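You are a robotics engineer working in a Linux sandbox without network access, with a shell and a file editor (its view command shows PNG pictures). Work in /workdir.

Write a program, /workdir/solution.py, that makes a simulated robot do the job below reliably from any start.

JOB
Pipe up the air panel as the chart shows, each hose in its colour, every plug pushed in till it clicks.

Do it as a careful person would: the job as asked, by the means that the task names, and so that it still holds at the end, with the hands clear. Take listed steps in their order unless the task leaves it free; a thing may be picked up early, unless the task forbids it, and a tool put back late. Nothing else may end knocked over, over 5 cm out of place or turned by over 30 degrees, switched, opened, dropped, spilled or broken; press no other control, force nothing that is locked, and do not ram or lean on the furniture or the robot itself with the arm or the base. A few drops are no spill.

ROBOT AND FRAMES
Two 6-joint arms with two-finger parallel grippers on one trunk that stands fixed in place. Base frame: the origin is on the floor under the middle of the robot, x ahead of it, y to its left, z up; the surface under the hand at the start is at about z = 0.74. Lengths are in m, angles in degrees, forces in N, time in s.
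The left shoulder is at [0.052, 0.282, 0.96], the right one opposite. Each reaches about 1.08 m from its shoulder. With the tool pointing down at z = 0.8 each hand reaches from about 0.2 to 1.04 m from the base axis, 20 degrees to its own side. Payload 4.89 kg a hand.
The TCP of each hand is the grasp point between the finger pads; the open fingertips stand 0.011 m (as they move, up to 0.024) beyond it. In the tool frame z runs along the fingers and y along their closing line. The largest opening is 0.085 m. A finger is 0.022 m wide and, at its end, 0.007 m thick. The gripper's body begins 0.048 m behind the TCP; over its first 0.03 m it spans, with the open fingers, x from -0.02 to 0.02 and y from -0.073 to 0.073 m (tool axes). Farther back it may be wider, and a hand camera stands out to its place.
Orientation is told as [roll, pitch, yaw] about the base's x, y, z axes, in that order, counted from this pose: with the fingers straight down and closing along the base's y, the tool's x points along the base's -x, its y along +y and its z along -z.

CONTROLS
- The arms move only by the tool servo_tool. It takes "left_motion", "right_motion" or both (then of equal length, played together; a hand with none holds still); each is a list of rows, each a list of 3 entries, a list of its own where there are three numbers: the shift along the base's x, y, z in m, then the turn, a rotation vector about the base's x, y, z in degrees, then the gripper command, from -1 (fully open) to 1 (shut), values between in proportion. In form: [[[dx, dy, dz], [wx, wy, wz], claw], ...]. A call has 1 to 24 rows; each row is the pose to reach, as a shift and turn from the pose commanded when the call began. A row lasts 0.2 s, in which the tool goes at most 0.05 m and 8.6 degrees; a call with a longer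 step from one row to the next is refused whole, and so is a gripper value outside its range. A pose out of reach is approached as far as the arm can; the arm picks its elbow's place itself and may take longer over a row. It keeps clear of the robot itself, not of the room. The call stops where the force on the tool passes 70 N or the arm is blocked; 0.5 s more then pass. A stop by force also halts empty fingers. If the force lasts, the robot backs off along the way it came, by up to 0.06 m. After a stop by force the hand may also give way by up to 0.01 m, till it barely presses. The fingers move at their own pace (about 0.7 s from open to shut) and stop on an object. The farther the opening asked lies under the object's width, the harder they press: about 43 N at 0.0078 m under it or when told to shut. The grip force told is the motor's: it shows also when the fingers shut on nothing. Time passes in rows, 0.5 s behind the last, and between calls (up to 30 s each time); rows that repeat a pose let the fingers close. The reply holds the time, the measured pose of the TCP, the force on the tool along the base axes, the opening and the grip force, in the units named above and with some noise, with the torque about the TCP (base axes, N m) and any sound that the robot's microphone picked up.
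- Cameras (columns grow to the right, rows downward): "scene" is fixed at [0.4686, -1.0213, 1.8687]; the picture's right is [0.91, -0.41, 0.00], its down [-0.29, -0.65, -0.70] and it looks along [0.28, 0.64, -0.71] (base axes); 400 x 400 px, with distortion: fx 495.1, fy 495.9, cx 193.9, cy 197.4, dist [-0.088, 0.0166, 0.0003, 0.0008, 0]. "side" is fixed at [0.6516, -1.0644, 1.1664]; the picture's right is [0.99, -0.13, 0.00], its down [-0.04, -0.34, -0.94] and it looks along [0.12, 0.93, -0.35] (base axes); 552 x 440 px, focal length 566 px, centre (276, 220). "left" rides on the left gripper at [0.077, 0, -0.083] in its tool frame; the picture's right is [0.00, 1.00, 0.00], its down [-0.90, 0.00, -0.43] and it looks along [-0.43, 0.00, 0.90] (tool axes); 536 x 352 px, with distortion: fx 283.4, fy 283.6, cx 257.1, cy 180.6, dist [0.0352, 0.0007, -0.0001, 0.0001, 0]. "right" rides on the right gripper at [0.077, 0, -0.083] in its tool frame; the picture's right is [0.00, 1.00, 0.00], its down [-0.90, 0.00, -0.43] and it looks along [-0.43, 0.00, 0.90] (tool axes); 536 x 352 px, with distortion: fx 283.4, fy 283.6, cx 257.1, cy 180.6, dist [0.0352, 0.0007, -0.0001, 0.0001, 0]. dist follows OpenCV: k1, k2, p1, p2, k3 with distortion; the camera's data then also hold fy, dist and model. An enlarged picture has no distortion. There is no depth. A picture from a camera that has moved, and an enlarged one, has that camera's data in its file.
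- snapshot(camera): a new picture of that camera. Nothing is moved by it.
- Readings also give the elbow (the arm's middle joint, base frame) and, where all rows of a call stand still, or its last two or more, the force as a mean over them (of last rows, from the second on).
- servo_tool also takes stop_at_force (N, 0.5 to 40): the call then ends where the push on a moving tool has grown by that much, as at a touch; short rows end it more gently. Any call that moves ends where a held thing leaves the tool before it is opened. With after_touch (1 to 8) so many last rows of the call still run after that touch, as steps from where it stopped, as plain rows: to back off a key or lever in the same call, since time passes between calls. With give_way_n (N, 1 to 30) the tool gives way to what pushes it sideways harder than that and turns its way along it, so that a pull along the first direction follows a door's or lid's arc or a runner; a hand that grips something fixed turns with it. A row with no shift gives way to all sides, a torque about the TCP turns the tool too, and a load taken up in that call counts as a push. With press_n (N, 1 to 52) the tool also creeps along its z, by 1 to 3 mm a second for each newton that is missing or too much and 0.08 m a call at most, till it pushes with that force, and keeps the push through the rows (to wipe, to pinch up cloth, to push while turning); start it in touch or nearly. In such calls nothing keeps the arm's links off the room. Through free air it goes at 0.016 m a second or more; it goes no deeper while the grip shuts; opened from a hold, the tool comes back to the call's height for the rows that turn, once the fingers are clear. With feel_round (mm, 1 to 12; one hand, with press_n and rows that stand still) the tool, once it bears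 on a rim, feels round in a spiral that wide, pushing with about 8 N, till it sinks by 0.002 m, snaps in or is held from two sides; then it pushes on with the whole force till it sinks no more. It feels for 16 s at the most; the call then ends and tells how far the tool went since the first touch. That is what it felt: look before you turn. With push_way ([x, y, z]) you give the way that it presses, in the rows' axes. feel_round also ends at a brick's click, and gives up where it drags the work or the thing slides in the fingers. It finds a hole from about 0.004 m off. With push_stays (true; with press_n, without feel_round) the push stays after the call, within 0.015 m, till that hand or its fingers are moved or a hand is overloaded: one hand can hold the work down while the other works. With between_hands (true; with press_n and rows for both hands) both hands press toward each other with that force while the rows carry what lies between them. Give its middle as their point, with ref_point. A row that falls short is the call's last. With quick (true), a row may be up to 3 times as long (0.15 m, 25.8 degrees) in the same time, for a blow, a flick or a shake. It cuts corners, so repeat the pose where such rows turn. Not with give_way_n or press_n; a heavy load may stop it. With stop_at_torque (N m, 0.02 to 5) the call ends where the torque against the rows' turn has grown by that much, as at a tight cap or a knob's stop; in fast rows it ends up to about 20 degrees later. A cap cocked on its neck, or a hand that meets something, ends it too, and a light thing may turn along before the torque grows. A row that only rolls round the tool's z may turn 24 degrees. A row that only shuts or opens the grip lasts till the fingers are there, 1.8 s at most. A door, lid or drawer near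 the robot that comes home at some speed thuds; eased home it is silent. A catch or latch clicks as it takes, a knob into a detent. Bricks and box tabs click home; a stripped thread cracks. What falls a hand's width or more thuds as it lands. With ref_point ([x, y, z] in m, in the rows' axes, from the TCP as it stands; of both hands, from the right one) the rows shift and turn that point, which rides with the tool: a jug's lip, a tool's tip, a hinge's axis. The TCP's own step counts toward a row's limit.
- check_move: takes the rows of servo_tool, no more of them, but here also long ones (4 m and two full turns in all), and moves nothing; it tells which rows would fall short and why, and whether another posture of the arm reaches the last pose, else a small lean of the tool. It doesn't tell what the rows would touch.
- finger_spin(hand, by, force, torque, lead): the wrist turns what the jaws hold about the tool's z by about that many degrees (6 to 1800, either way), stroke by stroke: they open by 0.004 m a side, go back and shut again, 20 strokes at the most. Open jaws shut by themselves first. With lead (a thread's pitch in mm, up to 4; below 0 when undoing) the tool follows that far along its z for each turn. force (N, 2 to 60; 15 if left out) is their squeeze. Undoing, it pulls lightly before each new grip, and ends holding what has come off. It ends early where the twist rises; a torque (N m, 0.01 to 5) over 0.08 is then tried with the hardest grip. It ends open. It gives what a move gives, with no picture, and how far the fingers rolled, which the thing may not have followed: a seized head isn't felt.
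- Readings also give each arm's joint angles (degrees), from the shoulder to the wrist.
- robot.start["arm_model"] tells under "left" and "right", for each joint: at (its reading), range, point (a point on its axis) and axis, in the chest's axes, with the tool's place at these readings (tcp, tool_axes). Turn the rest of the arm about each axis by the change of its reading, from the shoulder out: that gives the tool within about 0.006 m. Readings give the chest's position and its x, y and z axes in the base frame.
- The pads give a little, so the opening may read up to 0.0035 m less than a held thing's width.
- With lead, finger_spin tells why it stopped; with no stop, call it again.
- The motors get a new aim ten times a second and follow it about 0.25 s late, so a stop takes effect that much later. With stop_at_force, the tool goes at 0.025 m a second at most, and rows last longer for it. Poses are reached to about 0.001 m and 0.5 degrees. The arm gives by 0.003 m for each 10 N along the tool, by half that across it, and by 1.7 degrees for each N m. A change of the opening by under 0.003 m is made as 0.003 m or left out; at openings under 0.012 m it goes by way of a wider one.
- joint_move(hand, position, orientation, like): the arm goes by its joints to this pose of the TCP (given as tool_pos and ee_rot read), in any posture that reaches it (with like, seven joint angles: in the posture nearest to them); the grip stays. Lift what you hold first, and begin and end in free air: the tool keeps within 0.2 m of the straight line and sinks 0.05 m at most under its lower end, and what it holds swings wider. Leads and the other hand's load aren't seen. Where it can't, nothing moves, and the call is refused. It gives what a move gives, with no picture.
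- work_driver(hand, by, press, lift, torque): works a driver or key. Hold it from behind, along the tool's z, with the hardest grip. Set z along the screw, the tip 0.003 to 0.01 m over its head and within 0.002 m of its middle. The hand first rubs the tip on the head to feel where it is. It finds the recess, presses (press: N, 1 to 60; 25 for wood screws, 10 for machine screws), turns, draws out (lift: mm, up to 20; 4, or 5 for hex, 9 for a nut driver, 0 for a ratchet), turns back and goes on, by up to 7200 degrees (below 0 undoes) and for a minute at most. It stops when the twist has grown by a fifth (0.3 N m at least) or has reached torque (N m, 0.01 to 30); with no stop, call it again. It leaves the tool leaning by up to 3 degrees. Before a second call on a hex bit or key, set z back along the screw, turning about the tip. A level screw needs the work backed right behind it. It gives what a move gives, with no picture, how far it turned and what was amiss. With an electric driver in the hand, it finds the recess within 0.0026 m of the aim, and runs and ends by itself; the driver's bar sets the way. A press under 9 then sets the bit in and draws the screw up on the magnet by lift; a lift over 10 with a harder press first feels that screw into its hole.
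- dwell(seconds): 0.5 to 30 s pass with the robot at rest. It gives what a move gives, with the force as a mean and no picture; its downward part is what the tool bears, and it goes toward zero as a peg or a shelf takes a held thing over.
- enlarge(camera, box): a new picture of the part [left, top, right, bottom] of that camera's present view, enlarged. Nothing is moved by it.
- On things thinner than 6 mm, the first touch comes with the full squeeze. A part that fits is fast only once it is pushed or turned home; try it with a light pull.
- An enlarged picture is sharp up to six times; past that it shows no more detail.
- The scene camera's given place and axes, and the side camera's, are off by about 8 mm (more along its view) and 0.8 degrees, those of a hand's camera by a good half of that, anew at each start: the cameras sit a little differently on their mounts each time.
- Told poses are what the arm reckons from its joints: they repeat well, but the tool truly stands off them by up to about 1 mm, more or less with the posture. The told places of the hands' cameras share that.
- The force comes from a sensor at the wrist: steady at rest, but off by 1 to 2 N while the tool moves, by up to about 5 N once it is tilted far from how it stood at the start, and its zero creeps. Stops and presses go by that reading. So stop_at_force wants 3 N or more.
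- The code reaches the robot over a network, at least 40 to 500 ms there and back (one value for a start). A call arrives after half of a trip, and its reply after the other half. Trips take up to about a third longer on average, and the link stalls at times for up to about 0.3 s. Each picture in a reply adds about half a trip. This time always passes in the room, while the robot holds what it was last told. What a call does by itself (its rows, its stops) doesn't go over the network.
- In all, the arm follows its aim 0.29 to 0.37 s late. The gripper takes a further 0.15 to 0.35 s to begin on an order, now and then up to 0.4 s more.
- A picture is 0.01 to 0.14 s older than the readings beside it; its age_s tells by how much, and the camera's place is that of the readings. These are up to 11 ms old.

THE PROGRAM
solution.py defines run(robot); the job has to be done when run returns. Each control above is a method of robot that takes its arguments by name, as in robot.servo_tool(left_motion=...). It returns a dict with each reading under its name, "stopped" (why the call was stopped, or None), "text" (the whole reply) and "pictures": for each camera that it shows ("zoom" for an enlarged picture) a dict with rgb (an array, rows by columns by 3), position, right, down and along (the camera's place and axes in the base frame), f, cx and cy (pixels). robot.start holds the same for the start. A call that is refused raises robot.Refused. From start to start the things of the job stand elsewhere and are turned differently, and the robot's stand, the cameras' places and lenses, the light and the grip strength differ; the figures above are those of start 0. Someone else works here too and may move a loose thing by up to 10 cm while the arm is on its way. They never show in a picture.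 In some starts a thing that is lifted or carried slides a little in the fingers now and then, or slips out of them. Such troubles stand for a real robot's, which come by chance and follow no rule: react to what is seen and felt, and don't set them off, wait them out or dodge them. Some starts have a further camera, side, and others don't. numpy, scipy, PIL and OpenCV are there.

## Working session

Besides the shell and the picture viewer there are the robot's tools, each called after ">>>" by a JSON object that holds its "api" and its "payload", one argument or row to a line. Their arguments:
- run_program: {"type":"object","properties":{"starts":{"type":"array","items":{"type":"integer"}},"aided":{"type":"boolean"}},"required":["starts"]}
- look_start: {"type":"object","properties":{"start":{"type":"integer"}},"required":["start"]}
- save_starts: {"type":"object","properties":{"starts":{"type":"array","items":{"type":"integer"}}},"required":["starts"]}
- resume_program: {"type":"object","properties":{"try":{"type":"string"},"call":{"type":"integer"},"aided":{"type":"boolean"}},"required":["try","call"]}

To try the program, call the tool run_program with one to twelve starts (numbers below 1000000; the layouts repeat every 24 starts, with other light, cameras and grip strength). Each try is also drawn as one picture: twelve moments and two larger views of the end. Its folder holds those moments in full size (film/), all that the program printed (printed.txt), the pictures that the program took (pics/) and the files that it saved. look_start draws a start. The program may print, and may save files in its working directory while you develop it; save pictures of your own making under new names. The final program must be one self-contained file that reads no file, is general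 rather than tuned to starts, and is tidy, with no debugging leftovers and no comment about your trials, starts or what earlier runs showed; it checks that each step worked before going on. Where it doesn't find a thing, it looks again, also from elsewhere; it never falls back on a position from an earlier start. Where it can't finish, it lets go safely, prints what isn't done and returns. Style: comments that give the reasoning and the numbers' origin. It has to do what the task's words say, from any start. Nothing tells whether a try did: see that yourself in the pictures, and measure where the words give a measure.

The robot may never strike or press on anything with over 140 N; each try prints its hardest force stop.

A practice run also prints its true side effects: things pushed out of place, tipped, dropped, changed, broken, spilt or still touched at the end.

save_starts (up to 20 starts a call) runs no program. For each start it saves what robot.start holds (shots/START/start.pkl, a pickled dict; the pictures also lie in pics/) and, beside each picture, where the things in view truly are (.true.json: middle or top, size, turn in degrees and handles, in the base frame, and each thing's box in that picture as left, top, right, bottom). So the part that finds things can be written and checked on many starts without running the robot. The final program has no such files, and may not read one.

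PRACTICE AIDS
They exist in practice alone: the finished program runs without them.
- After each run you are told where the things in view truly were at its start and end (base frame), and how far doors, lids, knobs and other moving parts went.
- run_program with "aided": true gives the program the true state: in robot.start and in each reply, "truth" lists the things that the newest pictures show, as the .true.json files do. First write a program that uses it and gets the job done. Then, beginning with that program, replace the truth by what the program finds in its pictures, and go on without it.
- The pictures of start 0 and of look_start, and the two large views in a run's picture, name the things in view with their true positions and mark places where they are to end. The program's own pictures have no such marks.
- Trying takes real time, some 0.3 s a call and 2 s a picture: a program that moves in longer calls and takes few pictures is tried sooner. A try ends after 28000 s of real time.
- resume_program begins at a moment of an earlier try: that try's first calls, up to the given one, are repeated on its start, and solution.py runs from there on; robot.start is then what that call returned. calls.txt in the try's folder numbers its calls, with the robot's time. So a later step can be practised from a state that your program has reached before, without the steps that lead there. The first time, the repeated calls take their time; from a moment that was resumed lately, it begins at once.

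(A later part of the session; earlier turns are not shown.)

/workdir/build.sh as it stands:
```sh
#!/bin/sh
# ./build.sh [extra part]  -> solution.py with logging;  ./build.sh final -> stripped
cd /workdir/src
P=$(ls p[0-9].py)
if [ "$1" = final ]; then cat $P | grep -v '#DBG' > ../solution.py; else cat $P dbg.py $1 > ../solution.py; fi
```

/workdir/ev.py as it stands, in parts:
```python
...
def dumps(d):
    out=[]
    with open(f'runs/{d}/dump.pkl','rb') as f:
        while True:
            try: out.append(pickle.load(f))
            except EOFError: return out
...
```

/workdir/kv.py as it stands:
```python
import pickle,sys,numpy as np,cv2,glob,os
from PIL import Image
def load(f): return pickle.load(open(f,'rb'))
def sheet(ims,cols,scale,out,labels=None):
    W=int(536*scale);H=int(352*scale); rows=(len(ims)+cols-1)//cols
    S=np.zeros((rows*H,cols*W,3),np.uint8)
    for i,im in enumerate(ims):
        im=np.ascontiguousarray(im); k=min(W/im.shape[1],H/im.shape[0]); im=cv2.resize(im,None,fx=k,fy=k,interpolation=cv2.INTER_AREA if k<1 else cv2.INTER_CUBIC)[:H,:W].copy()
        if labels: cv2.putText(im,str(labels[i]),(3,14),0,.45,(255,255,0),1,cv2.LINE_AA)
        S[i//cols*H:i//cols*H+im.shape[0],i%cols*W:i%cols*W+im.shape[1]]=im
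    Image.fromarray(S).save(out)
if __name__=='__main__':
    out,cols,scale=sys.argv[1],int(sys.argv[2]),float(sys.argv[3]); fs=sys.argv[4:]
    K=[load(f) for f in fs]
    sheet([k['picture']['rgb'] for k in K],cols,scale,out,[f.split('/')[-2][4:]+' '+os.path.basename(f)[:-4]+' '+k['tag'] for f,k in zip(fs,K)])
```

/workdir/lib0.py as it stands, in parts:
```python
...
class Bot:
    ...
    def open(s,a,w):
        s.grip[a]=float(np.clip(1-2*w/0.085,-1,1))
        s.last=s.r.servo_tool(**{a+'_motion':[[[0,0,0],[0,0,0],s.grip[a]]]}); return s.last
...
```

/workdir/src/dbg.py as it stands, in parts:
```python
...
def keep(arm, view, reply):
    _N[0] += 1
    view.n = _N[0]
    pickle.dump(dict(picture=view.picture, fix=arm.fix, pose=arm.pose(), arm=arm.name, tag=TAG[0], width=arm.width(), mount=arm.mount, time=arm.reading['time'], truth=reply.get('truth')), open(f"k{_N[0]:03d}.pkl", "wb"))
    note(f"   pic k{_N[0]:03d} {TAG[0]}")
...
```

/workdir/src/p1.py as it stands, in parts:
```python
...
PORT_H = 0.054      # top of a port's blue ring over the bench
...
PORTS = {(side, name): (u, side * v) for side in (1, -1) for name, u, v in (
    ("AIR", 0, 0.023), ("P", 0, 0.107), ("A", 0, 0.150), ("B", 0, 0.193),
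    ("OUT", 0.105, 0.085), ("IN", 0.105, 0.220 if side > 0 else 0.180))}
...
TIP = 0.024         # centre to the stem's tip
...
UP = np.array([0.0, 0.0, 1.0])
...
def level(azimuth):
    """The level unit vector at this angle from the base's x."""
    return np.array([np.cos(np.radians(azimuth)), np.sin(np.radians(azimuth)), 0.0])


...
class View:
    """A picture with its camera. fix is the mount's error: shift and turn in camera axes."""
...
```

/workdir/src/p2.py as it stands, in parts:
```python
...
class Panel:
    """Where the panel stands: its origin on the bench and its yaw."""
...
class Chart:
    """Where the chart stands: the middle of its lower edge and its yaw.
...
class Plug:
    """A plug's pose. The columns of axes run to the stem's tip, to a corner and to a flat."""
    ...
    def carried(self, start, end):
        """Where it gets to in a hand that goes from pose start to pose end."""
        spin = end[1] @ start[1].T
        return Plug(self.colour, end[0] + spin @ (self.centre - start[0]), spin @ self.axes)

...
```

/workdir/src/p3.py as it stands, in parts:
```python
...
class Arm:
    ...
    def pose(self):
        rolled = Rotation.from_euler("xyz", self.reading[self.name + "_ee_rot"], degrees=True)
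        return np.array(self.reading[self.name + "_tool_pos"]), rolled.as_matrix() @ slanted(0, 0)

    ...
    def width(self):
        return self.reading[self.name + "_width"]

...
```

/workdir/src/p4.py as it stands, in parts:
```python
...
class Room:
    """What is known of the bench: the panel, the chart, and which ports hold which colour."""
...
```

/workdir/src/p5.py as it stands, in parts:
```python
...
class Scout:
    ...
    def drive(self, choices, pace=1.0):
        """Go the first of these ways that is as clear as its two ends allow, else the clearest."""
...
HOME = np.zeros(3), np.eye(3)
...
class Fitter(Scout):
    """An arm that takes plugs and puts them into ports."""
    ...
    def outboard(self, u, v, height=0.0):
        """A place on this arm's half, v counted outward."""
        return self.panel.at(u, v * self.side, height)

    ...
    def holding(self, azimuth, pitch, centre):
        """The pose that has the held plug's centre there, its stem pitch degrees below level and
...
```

View /workdir/tmp/m.png

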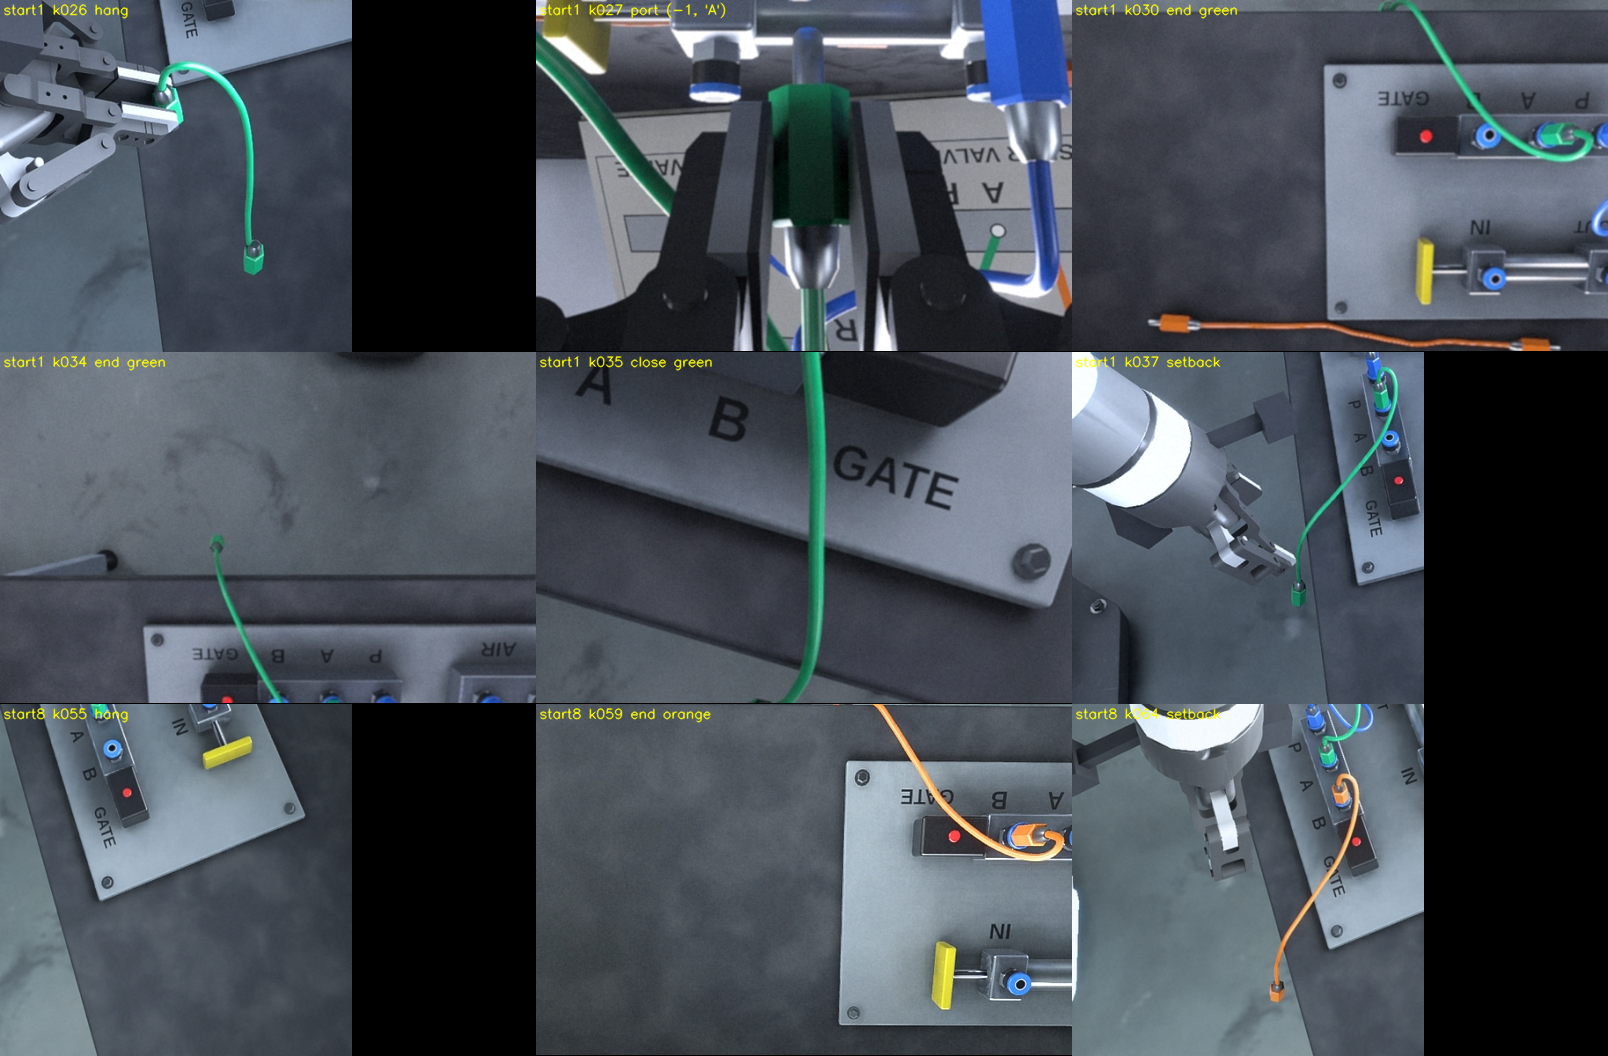

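```bash
cd /workdir && cat > t23.py <<'E'
import sys,glob,numpy as np
from kv import *
d=sys.argv[1]
for n in range(int(sys.argv[3]),int(sys.argv[4])+1):
    k=load(f'runs/{d}/k{n:03d}.pkl')
    print(n,k['time'],k['tag'],[(t['name'][:14],t['centre'],t.get('tilt'),t.get('yaw')) for t in k['truth'] or [] if sys.argv[2] in t['name']])
E
python3 t23.py 013_start1 green 25 31; grep -h "\] grasp" runs/013_*/log.txt | awk '{print $0}' | grep -E "grasp \[ ?-?0\.(0|1[0-4])" | cut -c1-150; ls runs/013_start1/film runs/013_start1/pics | head -30
```

```text
25 146.1 held [('green air hose', [0.956, 0.168, 0.743], None, None), ('green plug', [0.958, 0.0, 0.746], 90, -172.0), ('green plug', [0.955, 0.336, 0.746], 90, -173.0), ('green air hose', [0.963, -0.254, 0.749], None, None), ('green plug', [0.942, -0.088, 0.746], 90, 158.0), ('green plug', [0.996, -0.417, 0.766], 90, -166.0)]
26 158.9 hang [('green air hose', [0.956, 0.168, 0.743], None, None), ('green plug', [0.958, 0.0, 0.746], 90, -172.0), ('green plug', [0.955, 0.336, 0.746], 90, -173.0), ('green air hose', [0.705, -0.544, 0.978], None, None), ('green plug', [0.697, -0.549, 0.814], 9, 174.0), ('green plug', [0.675, -0.539, 1.044], 1, 180.0)]
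27 164.6 port (-1, 'A') [('green air hose', [0.956, 0.168, 0.743], None, None), ('green plug', [0.958, 0.0, 0.746], 90, -172.0), ('green plug', [0.955, 0.336, 0.746], 90, -173.0), ('green air hose', [0.674, -0.26, 0.791], None, None), ('green plug', [0.597, -0.317, 0.668], 17, 128.0), ('green plug', [0.715, -0.198, 0.821], 1, 180.0)]
28 164.6 port (-1, 'A') [('green air hose', [0.956, 0.168, 0.743], None, None), ('green plug', [0.958, 0.0, 0.746], 90, -172.0), ('green plug', [0.955, 0.336, 0.746], 90, -173.0), ('green air hose', [0.674, -0.26, 0.791], None, None), ('green plug', [0.597, -0.318, 0.667], 17, 129.0), ('green plug', [0.715, -0.198, 0.821], 1, 180.0)]
29 174.4 seat (-1, 'A') [('green air hose', [0.956, 0.168, 0.743], None, None), ('green plug', [0.958, 0.0, 0.746], 90, -172.0), ('green plug', [0.955, 0.336, 0.746], 90, -173.0), ('green air hose', [0.669, -0.258, 0.774], None, None), ('green plug', [0.595, -0.304, 0.649], 13, 123.0), ('green plug', [0.715, -0.2, 0.8], 1, -180.0)]
30 184.6 end green [('green air hose', [0.956, 0.168, 0.743], None, None), ('green plug', [0.958, 0.0, 0.746], 90, -172.0), ('green plug', [0.955, 0.336, 0.746], 90, -173.0), ('green air hose', [0.669, -0.258, 0.774], None, None), ('green plug', [0.595, -0.304, 0.649], 13, 123.0), ('green plug', [0.715, -0.2, 0.8], 1, -180.0)]
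31 189.5 end green [('green air hose', [0.956, 0.168, 0.743], None, None), ('green plug', [0.958, 0.0, 0.746], 90, -172.0), ('green plug', [0.955, 0.336, 0.746], 90, -173.0), ('green air hose', [0.669, -0.258, 0.774], None, None), ('green plug', [0.595, -0.304, 0.649], 13, 123.0), ('green plug', [0.715, -0.2, 0.8], 1, -180.0)]
[92.5] grasp [ 0.0387 -0.324   0.0079] -108 5 moved [0.0001 0.0009 0.0014] 0.0 0 -45 0.025 True
[564.5] grasp [ 0.0158 -0.3994  0.0065] -116 0 moved [-0.0002  0.0002 -0.    ] 0.0 0 -45 0.025 True
[676.6] grasp [0.0599 0.3228 0.0072] 98 5 moved [-0.0008 -0.0003  0.0007] 0.0 0 -45 0.025 True
[787.4] grasp [0.0577 0.3632 0.0065] 101 0 moved [ 0.0003 -0.0002  0.    ] 0.0 0 -45 0.025 True
[885.5] grasp [0.0485 0.4052 0.0065] 108 0 moved [ 0.0002 -0.      0.    ] 0.0 0 -45 0.025 True
[82.7] grasp [ 0.0447 -0.3238  0.0072] -103 5 moved [0.0005 0.0014 0.0007] 0.0 0 -45 0.025 True
[178.9] grasp [ 0.0467 -0.36    0.0065] -106 0 moved [ 0.001   0.0006 -0.    ] 0.0 0 -45 0.025 True
[277.4] grasp [ 0.0501 -0.4018  0.0065] -106 0 moved [ 0.0008  0.0005 -0.    ] 0.0 0 -45 0.025 True
[399.1] grasp [0.0552 0.3239 0.0068] 99 5 moved [-0.0006 -0.0004  0.0003] 0.0 0 -45 0.025 True
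[494.1] grasp [0.0557 0.3585 0.0065] 105 0 moved [-0.0001 -0.0008  0.    ] 0.0 0 -45 0.025 True
[602.1] grasp [0.0469 0.3954 0.0065] 108 0 moved [0.0006 0.0003 0.    ] 0.0 0 -45 0.025 True
[94.1] grasp [ 0.0559 -0.3229  0.0078] -98 5 moved [-0.0006  0.0012  0.0013] 0.0 0 -45 0.025 True
[173.3] grasp [ 0.0443 -0.2982  0.0125] -127 0 moved [-0.0001  0.0007 -0.    ] 0.0 0 -45 0.025 True
[273.1] grasp [ 0.0586 -0.3622  0.0065] -100 0 moved [-0.0003  0.0007  0.    ] 0.0 0 -45 0.025 True
[373.9] grasp [ 0.0585 -0.4074  0.0065] -107 0 moved [ 0.0003  0.0002 -0.    ] 0.0 0 -45 0.025 True
[397.6] grasp [ 0.0708 -0.4147  0.0065] -102 0 moved [ 0.0001  0.0002 -0.    ] 0.0 0 -45 0.025 True
[523.7] grasp [0.0531 0.3231 0.0076] 101 5 moved [-0.     -0.0004  0.0011] 0.0 0 -45 0.025 True
[627.6] grasp [0.0586 0.3498 0.0065] 101 0 moved [-0.0005 -0.0003  0.    ] 0.3 0 -40 0.025 True
[742.4] grasp [0.0602 0.3935 0.0065] 103 0 moved [ 0.0002 -0.0001  0.    ] 0.3 0 -40 0.025 True
[109.3] grasp [ 0.0482 -0.3231  0.0076] -101 4 moved [-0.0002  0.0012  0.0011] 0.0 0 -45 0.025 True
[252.3] grasp [ 0.0491 -0.3634  0.0065] -104 0 moved [0.     0.0009 0.    ] 0.0 0 -45 0.025 True
[380.3] grasp [ 0.0586 -0.4032  0.0065] -103 0 moved [-0.      0.0008 -0.    ] 0.18 0 -45 0.025 True
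[522.9] grasp [0.047  0.3231 0.0071] 102 6 moved [ 0.0003 -0.0006  0.0006] 0.0 0 -45 0.025 True
[646.3] grasp [0.0593 0.3625 0.0065] 100 0 moved [ 0.     -0.0005 -0.    ] 0.0 0 -45 0.025 True
[766.0] grasp [0.0532 0.3988 0.0065] 107 0 moved [ 0.0003 -0.0003  0.    ] 0.0 0 -45 0.025 True
[100.5] grasp [ 0.0615 -0.3229  0.0077] -98 5 moved [-0.0003  0.0014  0.0012] 0.0 0 -45 0.025 True
[209.4] grasp [ 0.0608 -0.3588  0.0065] -100 0 moved [0.0001 0.0009 0.    ] 0.0 0 -45 0.025 True
[321.1] grasp [ 0.0666 -0.3975  0.0065] -101 0 moved [-0.0001  0.0002 -0.    ] 0.3 0 -40 0.025 True
[463.1] grasp [0.049  0.3241 0.0091] 111 0 moved [0.0002 0.0001 0.0026] 0.3 0 -40 0.025 True
[563.6] grasp [0.0502 0.3643 0.0065] 112 0 moved [0.0002 0.0004 0.    ] 0.0 0 -45 0.025 True
[678.9] grasp [0.0502 0.41   0.0065] 112 0 moved [0.0007 0.0001 0.    ] 0.0 0 -45 0.025 True
[87.5] grasp [ 0.05   -0.3231  0.0073] -102 5 moved [-0.0002  0.0008  0.0008] 0.0 0 -45 0.025 True
[199.4] grasp [ 0.0433 -0.3661  0.005 ] -109 0 moved [-0.0002  0.0001 -0.0015] 0.0 0 -45 0.025 True
[311.6] grasp [ 0.0319 -0.4022  0.0031] -108 -2 moved [-0.0004  0.0001 -0.0034] 0.0 0 -45 0.025 True
[449.8] grasp [0.0528 0.3231 0.0065] 101 0 moved [-0.0002 -0.0005  0.    ] 0.3 0 -40 0.025 True
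[551.3] grasp [0.0642 0.3592 0.0065] 98 0 moved [-0.0001 -0.0004  0.    ] 0.0 0 -45 0.025 True
[657.7] grasp [0.0585 0.4043 0.0065] 104 0 moved [ 0.0002 -0.      0.    ] 0.0 0 -45 0.025 True
[91.0] grasp [ 0.0534 -0.3231  0.0083] -100 5 moved [-0.0004  0.0013  0.0018] 0.0 0 -45 0.025 True
[208.5] grasp [ 0.0575 -0.359   0.0074] -101 4 moved [0.0001 0.0003 0.0009] 0.0 0 -45 0.025 True
[320.1] grasp [ 0.0518 -0.4033  0.0084] -105 1 moved [0.0007 0.0003 0.0019] 0.3 0 -40 0.025 True
[502.0] grasp [0.0395 0.3259 0.0065] 113 0 moved [ 0.0002 -0.0001 -0.    ] 0.4 -10 -45 0.029 True
[608.3] grasp [0.0646 0.3568 0.0065] 101 0 moved [-0.0001  0.0005  0.    ] 0.3 0 -40 0.025 True
[795.0] grasp [0.0675 0.4056 0.0065] 102 0 moved [0.0002 0.0001 0.    ] 0.0 0 -45 0.025 True
[110.4] grasp [ 0.0535 -0.3231  0.0069] -101 5 moved [-0.      0.0009  0.0004] 0.0 0 -45 0.025 True
[236.7] grasp [ 0.0388 -0.3548  0.0065] -101 0 moved [-0.      0.0001  0.    ] 0.17 0 -45 0.025 True
[357.8] grasp [ 0.0458 -0.4036  0.0065] -106 0 moved [0.0004 0.     0.    ] 0.0 0 -45 0.025 True
[503.0] grasp [0.0542 0.3233 0.0082] 100 5 moved [-0.0003 -0.0003  0.0017] 0.0 0 -45 0.025 True
[619.5] grasp [0.0498 0.3605 0.0065] 106 0 moved [-0.0001  0.0002 -0.    ] 0.0 0 -45 0.025 True
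[732.0] grasp [0.0454 0.4041 0.0065] 106 0 moved [0.0005 0.0001 0.    ] 0.0 0 -45 0.025 True
[97.2] grasp [ 0.0427 -0.3245  0.0079] -104 4 moved [-0.0007  0.0004  0.0014] 0.0 0 -45 0.025 True
[234.7] grasp [ 0.0675 -0.3499  0.0065] -97 0 moved [-0.0001  0.0003  0.    ] 0.3 0 -40 0.025 True
[348.9] grasp [ 0.0494 -0.3997  0.0065] -104 0 moved [-0.0001  0.0002 -0.    ] 0.18 0 -45 0.025 True
[507.9] grasp [0.0515 0.323  0.0072] 100 5 moved [0.0001 0.     0.0007] 0.0 0 -45 0.025 True
[624.1] grasp [0.0761 0.3547 0.0065] 95 0 moved [-0.0002 -0.0001 -0.    ] 0.3 0 -40 0.025 True
[726.8] grasp [0.0509 0.4052 0.0065] 105 0 moved [ 0.0004 -0.      0.    ] 0.0 0 -45 0.025 True
[97.3] grasp [ 0.0453 -0.3256  0.0077] -101 5 moved [0.0001 0.0012 0.0012] 0.0 0 -45 0.025 True
[222.9] grasp [ 0.0613 -0.3564  0.0065] -100 0 moved [ 0.0001  0.0003 -0.    ] 0.07 0 -45 0.025 True
[334.2] grasp [ 0.0494 -0.4005  0.0065] -105 0 moved [-0.0002  0.0001 -0.    ] 0.0 0 -45 0.025 True
[503.1] grasp [0.0466 0.3296 0.0065] 111 0 moved [ 0.0007 -0.0004 -0.    ] 0.4 -10 -45 0.029 True
[650.6] grasp [0.0432 0.3615 0.0065] 106 0 moved [-0.0003  0.0001 -0.    ] 0.0 0 -45 0.025 True
[789.5] grasp [0.0572 0.41   0.0065] 105 0 moved [ 0.0013 -0.0004  0.    ] 0.0 0 -45 0.025 True
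[94.9] grasp [ 0.0437 -0.324   0.0065] -103 0 moved [ 0.001   0.0009 -0.    ] 0.0 0 -45 0.025 True
[240.9] grasp [ 0.0111 -0.4004  0.0065] 152 0 moved [ 0.0001 -0.0002 -0.    ] 0.0 0 -45 0.025 True
[291.4] grasp [ 0.0121 -0.3991  0.0065] -104 0 moved [0.0011 0.0013 0.    ] 0.0 0 -45 0.025 True
[708.6] grasp [0.0406 0.3235 0.0066] 104 5 moved [ 0.0005 -0.0003  0.0001] 0.0 0 -45 0.025 True
[815.7] grasp [0.0729 0.3564 0.0065] 97 0 moved [ 0.     -0.0011 -0.    ] 0.3 0 -40 0.025 True
[920.2] grasp [0.0017 0.4022 0.0065] -127 0 moved [ 0.0008  0.0003 -0.    ] 0.0 0 -45 0.025 True
[971.8] grasp [0.051  0.3983 0.0065] 109 0 moved [-0.0002  0.     -0.    ] 0.0 0 -45 0.025 True
[99.9] grasp [ 0.0408 -0.3263  0.0073] -105 5 moved [-0.0002  0.0009  0.0007] 0.0 0 -45 0.025 True
[208.0] grasp [ 0.0578 -0.3611  0.0065] -101 0 moved [-0.0003  0.0006 -0.    ] 0.3 0 -40 0.025 True
[308.3] grasp [ 0.053  -0.3997  0.0065] -105 0 moved [-0.0003  0.0005 -0.    ] 0.3 0 -40 0.025 True
[425.9] grasp [-0.0001  0.4019  0.0065] -124 0 moved [-0.0004  0.0001 -0.    ] 0.0 0 -45 0.025 True
[475.6] grasp [0.0571 0.3232 0.0084] 102 5 moved [-0.0001 -0.0004  0.0019] 0.0 0 -45 0.025 True
[572.5] grasp [0.0716 0.3548 0.0065] 99 0 moved [ 0.0001 -0.0001 -0.    ] 0.3 0 -40 0.025 True
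[659.9] grasp [-0.0001  0.4004  0.0065] -121 0 moved [0.0002 0.0001 0.    ] 0.0 0 -45 0.025 True
[719.8] grasp [0.0357 0.3872 0.0065] 116 0 moved [-0.      0.0002  0.    ] 0.0 0 -45 0.025 True
runs/013_start1/film:
00_0s.png
01_45s.png
02_97s.png
03_152s.png
04_218s.png
05_306s.png
06_474s.png
07_655s.png
08_810s.png
09_951s.png
10_1180s.png
11_1369s.png

runs/013_start1/pics:
000_left.json
000_left.png
000_right.json
000_right.png
000_scene.json
000_scene.png
000_side.json
000_side.png
003_right.json
003_right.png
006_zoom.json
006_zoom.png
009_zoom.json
009_zoom.png
011_zoom.json
```

```bash
cd /workdir && cat > t24.py <<'E'
import sys,glob,numpy as np
from kv import *
np.set_printoptions(precision=3,suppress=True)
for d in sorted(glob.glob(f'runs/{sys.argv[1]}*')):
    fs=sorted(glob.glob(d+'/k*.pkl'))
    K=[load(f) for f in fs]
    for i,k in enumerate(K):
        if k['tag']!='hang': continue
        P=[t for t in k['truth'] if 'plug' in t['name']]
        held=[t for t in P if t['centre'][2]>1.0]
        if not held: print(d[5:],k['time'],'no truth'); continue
        h=held[0]; c=np.array(h['centre'])
        o=[t for t in P if t['name']==h['name'] and t is not h and abs(t['centre'][1]-c[1])<0.2 and t['centre'][2]>0.75 and t['centre'][2]<0.95 and abs(t['centre'][2]-0.8)>0.0005]
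        m=[t for t in k['truth'] if 'hose' in t['name'] and t['centre'][2]>0.92]
        k2=K[i+1]
        e=[t for t in k2['truth'] if t['name']==h['name'] and abs(t['centre'][1]-c[1])<0.3 and t['centre'][0]<0.83 and t['centre'][2]<0.78]
        print(d[5:],k['time'],k['arm'],h['name'],c,'off',[np.array(t['centre'])-c for t in o],'mid',[np.array(t['centre'])-c for t in m],'end',[t['centre'] for t in e])
E
python3 t24.py 013
```

```text
013_start1 50.7 right blue plug [ 0.675 -0.496  1.042] off [array([ 0.047, -0.025, -0.228])] mid [array([ 0.039, -0.009, -0.064])] end [[0.752, -0.379, 0.747]]
013_start1 158.9 right green plug [ 0.675 -0.539  1.044] off [array([ 0.022, -0.01 , -0.23 ])] mid [array([ 0.03 , -0.005, -0.066])] end [[0.597, -0.317, 0.668]]
013_start1 533.8 no truth
013_start1 644.1 left blue plug [0.678 0.397 1.046] off [array([ 0.064,  0.017, -0.226])] mid [array([ 0.045,  0.006, -0.063])] end [[0.774, 0.279, 0.747]]
013_start1 747.2 left green plug [0.677 0.441 1.046] off [array([ 0.07 ,  0.053, -0.222])] mid [array([ 0.049,  0.023, -0.061])] end [[0.772, 0.319, 0.747]]
013_start1 853.1 left orange plug [0.677 0.484 1.045] off [array([ 0.025,  0.019, -0.229])] mid [array([ 0.033,  0.01 , -0.065])] end [[0.762, 0.361, 0.746]]
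013_start10 51.6 right blue plug [ 0.623 -0.447  1.043] off [array([ 0.061,  0.034, -0.225])] mid [array([ 0.044,  0.015, -0.062])] end [[0.708, -0.329, 0.747]]
013_start10 146.9 right green plug [ 0.623 -0.489  1.043] off [array([ 0.067, -0.026, -0.224])] mid [array([ 0.047, -0.01 , -0.062])] end [[0.708, -0.365, 0.747]]
013_start10 245.4 no truth
013_start10 366.8 left blue plug [0.625 0.447 1.045] off [array([ 0.064, -0.014, -0.228])] mid [array([ 0.046, -0.006, -0.064])] end [[0.719, 0.329, 0.747]]
013_start10 464.6 left green plug [0.625 0.49  1.045] off [array([ 0.07 ,  0.014, -0.225])] mid [array([ 0.048,  0.004, -0.062])] end [[0.718, 0.363, 0.747]]
013_start10 573.1 left orange plug [0.625 0.533 1.045] off [array([ 0.067, -0.06 , -0.222])] mid [array([ 0.046, -0.028, -0.061])] end [[0.71, 0.4, 0.746]]
013_start11 51.1 right blue plug [ 0.625 -0.547  1.044] off [array([ 0.053,  0.002, -0.228])] mid [array([ 0.042,  0.002, -0.064])] end [[0.72, -0.429, 0.747]]
013_start11 239.7 right green plug [ 0.624 -0.589  1.043] off [array([ 0.047,  0.007, -0.23 ])] mid [array([ 0.041,  0.003, -0.066])] end [[0.722, -0.468, 0.747]]
013_start11 338.9 no truth
013_start11 488.7 left blue plug [0.626 0.347 1.045] off [array([ 0.056, -0.016, -0.229])] mid [array([ 0.044, -0.008, -0.065])] end [[0.717, 0.229, 0.747]]
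013_start11 587.0 left green plug [0.627 0.388 1.044] off [array([ 0.06 ,  0.02 , -0.227])] mid [array([ 0.044,  0.006, -0.064])] end [[0.723, 0.256, 0.747]]
013_start11 692.7 left orange plug [0.627 0.433 1.045] off [array([ 0.075, -0.075, -0.216])] mid [array([ 0.049, -0.034, -0.059])] end [[0.724, 0.298, 0.746]]
013_start12 60.9 right blue plug [ 0.627 -0.547  1.043] off [array([ 0.054,  0.025, -0.228])] mid [array([ 0.042,  0.011, -0.064])] end [[0.713, -0.429, 0.747]]
013_start12 192.1 right green plug [ 0.628 -0.589  1.045] off [array([ 0.06 , -0.015, -0.228])] mid [array([ 0.044, -0.008, -0.064])] end [[0.713, -0.469, 0.747]]
013_start12 337.5 no truth
013_start12 481.7 left blue plug [0.625 0.347 1.046] off [array([ 0.054, -0.038, -0.229])] mid [array([ 0.044, -0.017, -0.066])] end [[0.71, 0.229, 0.747]]
013_start12 601.1 left green plug [0.625 0.39  1.045] off [array([ 0.066, -0.034, -0.225])] mid [array([ 0.046, -0.014, -0.062])] end [[0.722, 0.268, 0.747]]
013_start12 717.0 left orange plug [0.626 0.432 1.045] off [array([ 0.075,  0.023, -0.224])] mid [array([ 0.049,  0.009, -0.062])] end [[0.715, 0.304, 0.746]]
013_start13 58.3 right blue plug [ 0.625 -0.548  1.043] off [array([ 0.075,  0.037, -0.223])] mid [array([ 0.049,  0.016, -0.061])] end [[0.725, -0.429, 0.747]]
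013_start13 174.9 right green plug [ 0.624 -0.59   1.044] off [array([ 0.073, -0.024, -0.223])] mid [array([ 0.049, -0.009, -0.061])] end [[0.724, -0.464, 0.747]]
013_start13 281.3 no truth
013_start13 408.4 left blue plug [0.625 0.345 1.043] off [array([ 0.079, -0.015, -0.224])] mid [array([ 0.051, -0.007, -0.062])] end [[0.714, 0.229, 0.747]]
013_start13 534.5 left green plug [0.623 0.389 1.045] off [array([ 0.041, -0.01 , -0.231])] mid [array([ 0.037, -0.004, -0.066])] end [[0.712, 0.268, 0.747]]
013_start13 633.8 left orange plug [0.625 0.431 1.043] off [array([ 0.05 , -0.01 , -0.228])] mid [array([ 0.04 , -0.001, -0.064])] end [[0.713, 0.31, 0.746]]
013_start14 55.1 right blue plug [ 0.675 -0.445  1.043] off [array([ 0.042, -0.002, -0.229])] mid [array([ 0.038, -0.001, -0.065])] end [[0.765, -0.329, 0.747]]
013_start14 165.5 right green plug [ 0.675 -0.488  1.044] off [array([ 0.04 , -0.012, -0.23 ])] mid [array([ 0.037, -0.009, -0.066])] end [[0.756, -0.371, 0.747]]
013_start14 277.5 no truth
013_start14 417.8 left blue plug [0.676 0.445 1.044] off [array([ 0.049,  0.016, -0.229])] mid [array([ 0.04 ,  0.007, -0.064])] end [[0.767, 0.329, 0.747]]
013_start14 519.9 left green plug [0.676 0.489 1.044] off [array([ 0.072, -0.008, -0.226])] mid [array([ 0.048, -0.003, -0.063])] end [[0.778, 0.365, 0.747]]
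013_start14 627.3 left orange plug [0.676 0.53  1.046] off [array([ 0.057,  0.024, -0.228])] mid [array([ 0.043,  0.014, -0.064])] end [[0.771, 0.41, 0.746]]
013_start4 56.2 right blue plug [ 0.626 -0.597  1.043] off [array([ 0.061, -0.013, -0.228])] mid [array([ 0.044, -0.005, -0.064])] end [[0.719, -0.479, 0.747]]
013_start4 166.1 right green plug [ 0.627 -0.64   1.045] off [array([ 0.075,  0.005, -0.227])] mid [array([ 0.051,  0.002, -0.064])] end [[0.722, -0.515, 0.747]]
013_start4 275.6 no truth
013_start4 438.2 left blue plug [0.628 0.294 1.044] off [array([ 0.051, -0.032, -0.226])] mid [array([ 0.04 , -0.01 , -0.063])] end [[0.707, 0.18, 0.747]]
013_start4 576.4 left green plug [0.626 0.337 1.043] off [array([ 0.07 , -0.028, -0.226])] mid [array([ 0.048, -0.013, -0.063])] end [[0.728, 0.212, 0.747]]
013_start4 750.4 left orange plug [0.629 0.381 1.044] off [array([ 0.038,  0.026, -0.23 ])] mid [array([ 0.036,  0.013, -0.066])] end [[0.732, 0.26, 0.746]]
013_start5 69.9 right blue plug [ 0.674 -0.446  1.044] off [array([ 0.051, -0.013, -0.23 ])] mid [array([ 0.041, -0.004, -0.065])] end [[0.768, -0.329, 0.747]]
013_start5 197.1 right green plug [ 0.673 -0.488  1.043] off [array([ 0.091,  0.002, -0.217])] mid [array([ 0.054,  0.001, -0.057])] end [[0.752, -0.36, 0.747]]
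013_start5 317.1 no truth
013_start5 463.9 left blue plug [0.676 0.446 1.044] off [array([ 0.059, -0.016, -0.228])] mid [array([ 0.044, -0.008, -0.064])] end [[0.768, 0.329, 0.747]]
013_start5 582.9 left green plug [0.676 0.49  1.047] off [array([ 0.062, -0.028, -0.227])] mid [array([ 0.044, -0.012, -0.064])] end [[0.762, 0.365, 0.747]]
013_start5 695.8 left orange plug [0.676 0.533 1.047] off [array([ 0.054, -0.033, -0.227])] mid [array([ 0.042, -0.012, -0.064])] end [[0.759, 0.409, 0.746]]
013_start6 60.3 right blue plug [ 0.676 -0.546  1.043] off [array([ 0.043,  0.048, -0.226])] mid [array([ 0.037,  0.019, -0.064])] end [[0.758, -0.43, 0.747]]
013_start6 186.2 right green plug [ 0.674 -0.59   1.044] off [array([ 0.079,  0.02 , -0.227])] mid [array([ 0.052,  0.016, -0.064])] end [[0.782, -0.455, 0.747]]
013_start6 311.0 no truth
013_start6 471.2 left blue plug [0.674 0.346 1.045] off [array([ 0.049, -0.04 , -0.229])] mid [array([ 0.04 , -0.023, -0.065])] end [[0.766, 0.229, 0.747]]
013_start6 588.2 left green plug [0.676 0.39  1.045] off [array([ 0.041, -0.019, -0.23 ])] mid [array([ 0.037, -0.011, -0.065])] end [[0.79, 0.26, 0.747]]
013_start6 691.2 left orange plug [0.677 0.432 1.044] off [array([ 0.054, -0.075, -0.217])] mid [array([ 0.042, -0.029, -0.06 ])] end [[0.764, 0.311, 0.746]]
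013_start7 59.4 right blue plug [ 0.674 -0.447  1.044] off [array([ 0.054,  0.032, -0.228])] mid [array([ 0.041,  0.013, -0.065])] end [[0.76, -0.331, 0.747]]
013_start7 185.9 right green plug [ 0.675 -0.489  1.043] off [array([ 0.027,  0.002, -0.231])] mid [array([ 0.031,  0.004, -0.066])] end [[0.775, -0.362, 0.747]]
013_start7 296.5 no truth
013_start7 448.1 left blue plug [0.677 0.449 1.045] off [array([ 0.08 ,  0.008, -0.224])] mid [array([ 0.051,  0.006, -0.062])] end [[0.763, 0.335, 0.747]]
013_start7 588.1 left green plug [0.676 0.492 1.045] off [array([ 0.055, -0.008, -0.229])] mid [array([ 0.042, -0.003, -0.065])] end [[0.757, 0.367, 0.747]]
013_start7 750.6 left orange plug [0.677 0.534 1.044] off [array([ 0.048, -0.005, -0.231])] mid [array([ 0.039,  0.001, -0.066])] end [[0.771, 0.416, 0.746]]
013_start8 54.3 right blue plug [ 0.676 -0.548  1.043] off [array([ 0.05 ,  0.035, -0.227])] mid [array([ 0.04 ,  0.014, -0.064])] end [[0.758, -0.43, 0.747]]
013_start8 173.8 right green plug [ 0.677 -0.588  1.044] off [array([ 0.054,  0.025, -0.227])] mid [array([ 0.041,  0.015, -0.063])] end [[0.776, -0.455, 0.747]]
013_start8 259.5 right green plug [ 0.676 -0.59   1.043] off [array([ 0.019,  0.003, -0.231])] mid [array([ 0.018, -0.017, -0.068])] end [[0.726, -0.502, 0.747]]
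013_start8 360.4 no truth
013_start8 676.1 left blue plug [0.673 0.346 1.043] off [array([ 0.024,  0.03 , -0.229])] mid [array([ 0.03 ,  0.01 , -0.066])] end [[0.753, 0.229, 0.747]]
013_start8 782.7 left green plug [0.673 0.391 1.046] off [array([ 0.08 , -0.025, -0.224])] mid [array([ 0.051, -0.012, -0.062])] end [[0.786, 0.262, 0.747]]
013_start8 938.6 left orange plug [0.672 0.433 1.044] off [array([ 0.064, -0.045, -0.223])] mid [array([ 0.047, -0.019, -0.061])] end [[0.762, 0.304, 0.746]]
013_start9 61.1 right blue plug [ 0.677 -0.596  1.044] off [array([ 0.067,  0.017, -0.227])] mid [array([ 0.046,  0.005, -0.063])] end [[0.755, -0.482, 0.747]]
013_start9 168.6 right green plug [ 0.676 -0.64   1.044] off [array([ 0.029, -0.019, -0.229])] mid [array([ 0.033, -0.01 , -0.065])] end [[0.772, -0.516, 0.747]]
013_start9 277.3 no truth
013_start9 443.0 left blue plug [0.675 0.297 1.044] off [array([ 0.049, -0.031, -0.227])] mid [array([ 0.041, -0.014, -0.063])] end [[0.77, 0.179, 0.747]]
013_start9 544.0 left green plug [0.676 0.341 1.043] off [array([ 0.038, -0.056, -0.226])] mid [array([ 0.035, -0.028, -0.064])] end [[0.785, 0.21, 0.747]]
013_start9 677.5 left orange plug [0.676 0.383 1.045] off [array([ 0.034, -0.004, -0.227])] mid [array([ 0.035, -0.004, -0.063])] end [[0.753, 0.245, 0.747]]
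```

```bash
cd /workdir && cat src/e.py; cat edit.py; grep -n "" runs/013_start1/calls.txt | sed -n 60,85p | cut -c1-200; python3 -c "
import pickle
from ev import *
for d in dumps('013_start1')[:12]: print(d['kind'],d['n'],d['time'])
"
```

```text
def run(robot):
    arms=[Arm(robot,'right'),Arm(robot,'left')]
    def jm(a,pose):
        q0=a.joints(); q1=a.linkage.inverse(pose)
        if q1 is None: print('unreachable'); return False
        P,R,_=a.linkage.forward(q0+(q1-q0)*np.linspace(0,1,30)[1:-1,None]); a.go(list(zip(P,R))+[pose]); return True
    arms[1].go([(np.array([.45,.55,1.1]),slanted(0,0))])
    for a in arms:
        s=a.side
        jm(a,a.facing(slanted(0,0),np.array([.72,-.1+s*.1,.78]),.42)); TAG[0]='over'; a.snapshot()
        if s<0:
            T=np.array([1.14,-.1,.85]); jm(a,a.facing(slanted(0,35),T,.55)); TAG[0]='chart'; a.look(T+[[0,-.33,0],[0,.33,0]]); a.snapshot()
        T=np.array([.72,-.1+s*.11,.79]); TAG[0]='cal'
        for az,t,d in [(0,30,.27),(-s*80,25,.3),(s*90,-30,.32)]:
            if jm(a,a.facing(slanted(az,t),T,d)): a.look(T,.12)
        T=np.array([.92,-.1+s*.24,.74]); jm(a,a.facing(slanted(0,12),T,.42)); TAG[0]='hose'; a.snapshot(); a.look(T+[0,.15,0],.13); a.look(T-[0,.15,0],.13)
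        if s<0: jm(a,(np.array([.45,s*.55,1.1]),slanted(0,0)))
    print('\n'*30)
def sub(f,old,new,count=1):
    s=open('src/'+f).read()
    assert s.count(old)>=1,(f,old)
    assert count!=1 or s.count(old)==1,('many',f,old)
    open('src/'+f,'w').write(s.replace(old,new))
def between(f,a,b,new):
    s=open('src/'+f).read(); i=s.index(a); j=s.index(b,i) if b else len(s)
    open('src/'+f,'w').write(s[:i]+new+s[j:])
60:60 119.8 s servo_tool
61:61 121.5 s servo_tool
62:62 122.8 s servo_tool
63:63 122.9 s enlarge
64:64 132.9 s servo_tool
65:65 133.0 s enlarge
66:66 137.7 s servo_tool
67:67 137.7 s enlarge
68:68 139.0 s servo_tool
69:69 139.1 s enlarge
70:70 141.8 s servo_tool
71:71 142.7 s servo_tool
72:72 144.0 s servo_tool
73:73 145.3 s servo_tool
74:74 146.1 s servo_tool
75:75 146.2 s enlarge
76:76 151.9 s servo_tool
77:77 155.4 s servo_tool
78:78 158.9 s servo_tool
79:79 159.0 s enlarge
80:80 163.7 s servo_tool
81:81 164.6 s servo_tool
82:82 164.7 s enlarge
83:83 167.5 s enlarge
84:84 168.9 s servo_tool
85:85 170.2 s servo_tool
cal 5 17.1
chart 6 20.9
grasp 9 30.7
measure 10 39.3
measure 12 57.4
ring 13 57.4
grasp 17 92.5
measure 18 99.6
measure 19 113.5
ring 20 113.5
grasp 24 139.0
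measure 25 146.1
```

```bash
cd /workdir && ls shots | head -30 && cat > src/res.py <<'E'


def restore(robot, run_name, picture):
    """Rebuild the program's state at a kept picture of an earlier run."""
    import os
    d = f'/workdir/runs/{run_name}/'
    now = robot.start
    first = pickle.load(open(f'/workdir/shots/{run_name.split("start")[1]}/start.pkl', 'rb'))
    class R:
        def __getattr__(self, n): return first if n == 'start' else getattr(robot, n)
    room = Room()
    F = {n: Fitter(Arm(R(), n), room) for n in ('right', 'left')}
    k = pickle.load(open(d + f'k{picture:03d}.pkl', 'rb'))
    D = []
    with open(d + 'dump.pkl', 'rb') as f:
        while True:
            try: D.append(pickle.load(f))
            except EOFError: break
    fit = F[k['arm']]
    for f in F.values():
        f.arm.reading = now; f.arm.aim = f.arm.pose(); f.arm.opening = 0 if f.arm.width() < 0.017 else f.arm.width()
    fit.arm.fix = k['fix']
    for x in D:
        if x['n'] > picture: break
        if x['kind'] == 'cal': room.panel = F[x['arm']].panel = Panel(x['origin'], x['yaw'])
        if x['kind'] == 'chart': room.chart = Chart(x['origin'], x['yaw'])
        if x['kind'] == 'measure' and fit.arm.opening == 0:
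            fit.held = Plug(*x['plug']).carried(pickle.load(open(d + f"k{x['n']:03d}.pkl", 'rb'))['pose'], HOME)
    return fit, F
E
cat src/res.py > src/e1.py && cat >> src/e1.py <<'E'

def run(robot):
    f, F = restore(robot, '013_start1', 26)
    def spot():
        r = robot.enlarge(camera='scene', box=[0,100,300,400])
        print(round(r['time'],2), [t['centre'] for t in r['truth'] if t['name']=='green plug' and 0.76<t['centre'][2]<0.95])
    for i in range(14): spot()
    robot.dwell(seconds=1.5)
    for i in range(10): spot()
    robot.dwell(seconds=3)
    for i in range(10): spot()
E
./build.sh e1.py
```

```text
0
1
10
11
12
13
14
15
16
17
18
19
2
20
21
22
23
3
4
5
6
7
8
9
```

>>> {"api": "resume_program", "payload": {
  "try": "013_start1",
  "call": 78,
  "aided": true
}}

```text
start 1: the program crashed; ended at 159 s after 1 calls; force stops 0; side effects: tube green gate b is still touched; picture: runs/014_start1/film.png
truly, at the start (base frame, m): blue air hose middle [0.899, 0.158, 0.743]; blue plug middle [0.908, -0.009, 0.746], turned -169.0 degrees; blue plug middle [0.891, 0.326, 0.746], turned -168.0 degrees; green air hose middle [0.956, 0.168, 0.743]; green plug middle [0.958, 0.0, 0.746], turned -172.0 degrees; green plug middle [0.955, 0.336, 0.746], turned -173.0 degrees; orange air hose middle [0.978, 0.114, 0.743]; orange plug middle [0.982, -0.054, 0.746], turned -169.0 degrees; orange plug middle [0.975, 0.281, 0.746], turned -170.0 degrees; blue air hose middle [0.921, -0.319, 0.744]; blue plug middle [0.879, -0.156, 0.747], turned -79.0 degrees; blue plug middle [0.948, -0.484, 0.746], turned -173.0 degrees; green air hose middle [0.969, -0.25, 0.743]; green plug middle [0.941, -0.085, 0.746], turned -170.0 degrees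; green plug middle [0.995, -0.416, 0.746], turned -170.0 degrees; orange air hose middle [0.885, -0.334, 0.743]
truly, at the end (base frame, m): blue air hose middle [0.899, 0.158, 0.743]; blue plug middle [0.908, -0.009, 0.746], turned -169.0 degrees; blue plug middle [0.891, 0.326, 0.746], turned -168.0 degrees; green air hose middle [0.956, 0.168, 0.743]; green plug middle [0.958, 0.0, 0.746], turned -172.0 degrees; green plug middle [0.955, 0.336, 0.746], turned -173.0 degrees; orange air hose middle [0.978, 0.114, 0.743]; orange plug middle [0.982, -0.054, 0.746], turned -169.0 degrees; orange plug middle [0.975, 0.281, 0.746], turned -170.0 degrees; blue air hose middle [0.737, -0.145, 0.859]; blue plug middle [0.715, -0.073, 0.8], turned 11.0 degrees; blue plug middle [0.715, -0.157, 0.8], turned 180.0 degrees; green air hose middle [0.704, -0.542, 0.978]; green plug middle [0.694, -0.545, 0.814], turned 175.0 degrees; green plug middle [0.675, -0.539, 1.044], turned 180.0 degrees; orange air hose middle [0.885, -0.334, 0.743]
Traceback (most recent call last):
  File "solution.py", line 1898, in run
    for i in range(14): spot()
                        ~~~~^^
  File "solution.py", line 1897, in spot
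    print(round(r['time'],2), [t['centre'] for t in r['truth'] if t['name']=='green plug' and 0.76<t['centre'][2]<0.95])
                ~^^^^^^^^
KeyError: 'time'
```

```bash
cd /workdir && sed -i "s/round(r\['time'\],2), //" src/e1.py && ./build.sh e1.py
```

```text
(no output)
```

>>> {"api": "resume_program", "payload": {
  "try": "013_start1",
  "call": 78,
  "aided": true
}}

```text
start 1: the program ran to its end; ended at 168 s after 36 calls; force stops 0; side effects: tube green gate b is still touched; picture: runs/015_start1/film.png
truly, at the start (base frame, m): blue air hose middle [0.899, 0.158, 0.743]; blue plug middle [0.908, -0.009, 0.746], turned -169.0 degrees; blue plug middle [0.891, 0.326, 0.746], turned -168.0 degrees; green air hose middle [0.956, 0.168, 0.743]; green plug middle [0.958, 0.0, 0.746], turned -172.0 degrees; green plug middle [0.955, 0.336, 0.746], turned -173.0 degrees; orange air hose middle [0.978, 0.114, 0.743]; orange plug middle [0.982, -0.054, 0.746], turned -169.0 degrees; orange plug middle [0.975, 0.281, 0.746], turned -170.0 degrees; blue air hose middle [0.921, -0.319, 0.744]; blue plug middle [0.879, -0.156, 0.747], turned -79.0 degrees; blue plug middle [0.948, -0.484, 0.746], turned -173.0 degrees; green air hose middle [0.969, -0.25, 0.743]; green plug middle [0.941, -0.085, 0.746], turned -170.0 degrees; green plug middle [0.995, -0.416, 0.746], turned -170.0 degrees; orange air hose middle [0.885, -0.334, 0.743]
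truly, at the end (base frame, m): blue air hose middle [0.899, 0.158, 0.743]; blue plug middle [0.908, -0.009, 0.746], turned -169.0 degrees; blue plug middle [0.891, 0.326, 0.746], turned -168.0 degrees; green air hose middle [0.956, 0.168, 0.743]; green plug middle [0.958, 0.0, 0.746], turned -172.0 degrees; green plug middle [0.955, 0.336, 0.746], turned -173.0 degrees; orange air hose middle [0.978, 0.114, 0.743]; orange plug middle [0.982, -0.054, 0.746], turned -169.0 degrees; orange plug middle [0.975, 0.281, 0.746], turned -170.0 degrees; blue air hose middle [0.737, -0.145, 0.859]; blue plug middle [0.715, -0.073, 0.8], turned 11.0 degrees; blue plug middle [0.715, -0.157, 0.8], turned 180.0 degrees; green air hose middle [0.703, -0.542, 0.974]; green plug middle [0.701, -0.546, 0.809], turned 176.0 degrees; green plug middle [0.675, -0.539, 1.043], turned 180.0 degrees; orange air hose middle [0.885, -0.334, 0.743]
[[0.696, -0.548, 0.814]]
[[0.693, -0.539, 0.814]]
[[0.697, -0.531, 0.813]]
[[0.708, -0.524, 0.814]]
[[0.721, -0.52, 0.814]]
[[0.736, -0.519, 0.816]]
[[0.748, -0.522, 0.818]]
[[0.757, -0.528, 0.819]]
[[0.759, -0.535, 0.82]]
[[0.74, -0.554, 0.816]]
[[0.725, -0.558, 0.814]]
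[[0.711, -0.559, 0.813]]
[[0.699, -0.557, 0.813]]
[[0.693, -0.552, 0.812]]
[[0.744, -0.536, 0.815]]
[[0.736, -0.541, 0.813]]
[[0.724, -0.547, 0.812]]
[[0.714, -0.551, 0.811]]
[[0.703, -0.554, 0.811]]
[[0.696, -0.555, 0.811]]
[[0.693, -0.553, 0.811]]
[[0.695, -0.55, 0.81]]
[[0.701, -0.545, 0.81]]
[[0.71, -0.539, 0.81]]
[[0.699, -0.549, 0.81]]
[[0.7, -0.551, 0.81]]
[[0.704, -0.55, 0.81]]
[[0.711, -0.549, 0.81]]
[[0.719, -0.545, 0.81]]
[[0.727, -0.542, 0.811]]
[[0.738, -0.531, 0.813]]
[[0.733, -0.53, 0.812]]
[[0.726, -0.531, 0.811]]
[[0.702, -0.544, 0.809]]
```

```bash
cd /workdir && cat src/res.py > src/e1.py && cat >> src/e1.py <<'E'

def run(robot):
    f, F = restore(robot, '013_start1', 26)
    key=(-1,'A'); azimuth=f.panel.yaw
    def spot():
        r = robot.enlarge(camera='scene', box=[30,150,230,350]); keep(f.arm, View(r['pictures']['zoom']), r)
        print([(t['centre'],t.get('tilt')) for t in r['truth'] if t['name'].startswith('green') and t['centre'][0]<0.85])
    servo=f.arm.servo
    def slow(poses, **o):
        for part in (poses[:6],poses[6:9],poses[9:12],poses[12:15],poses[15:18],poses[18:]):
            if part: servo(part, **o); spot()
    f.arm.servo=slow
    self=f
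    u, v = np.abs(PORTS[key])
    far = self.outboard(u - 0.04, v + 0.34) + 0.1 * (level(self.panel.yaw) - level(azimuth))
    low = PORT_H + TIP + 0.018
    way = [far + 0.23 * UP, self.outboard(u - 0.025, v + 0.27, 0.15), self.outboard(u, v + 0.16, low),
           self.outboard(u, v, low)]
    self.drive([[self.holding(azimuth, 90, point + rise * UP) for point in way] for rise in (0, 0.05)], 0.5)
E
./build.sh e1.py
```

```text
(no output)
```

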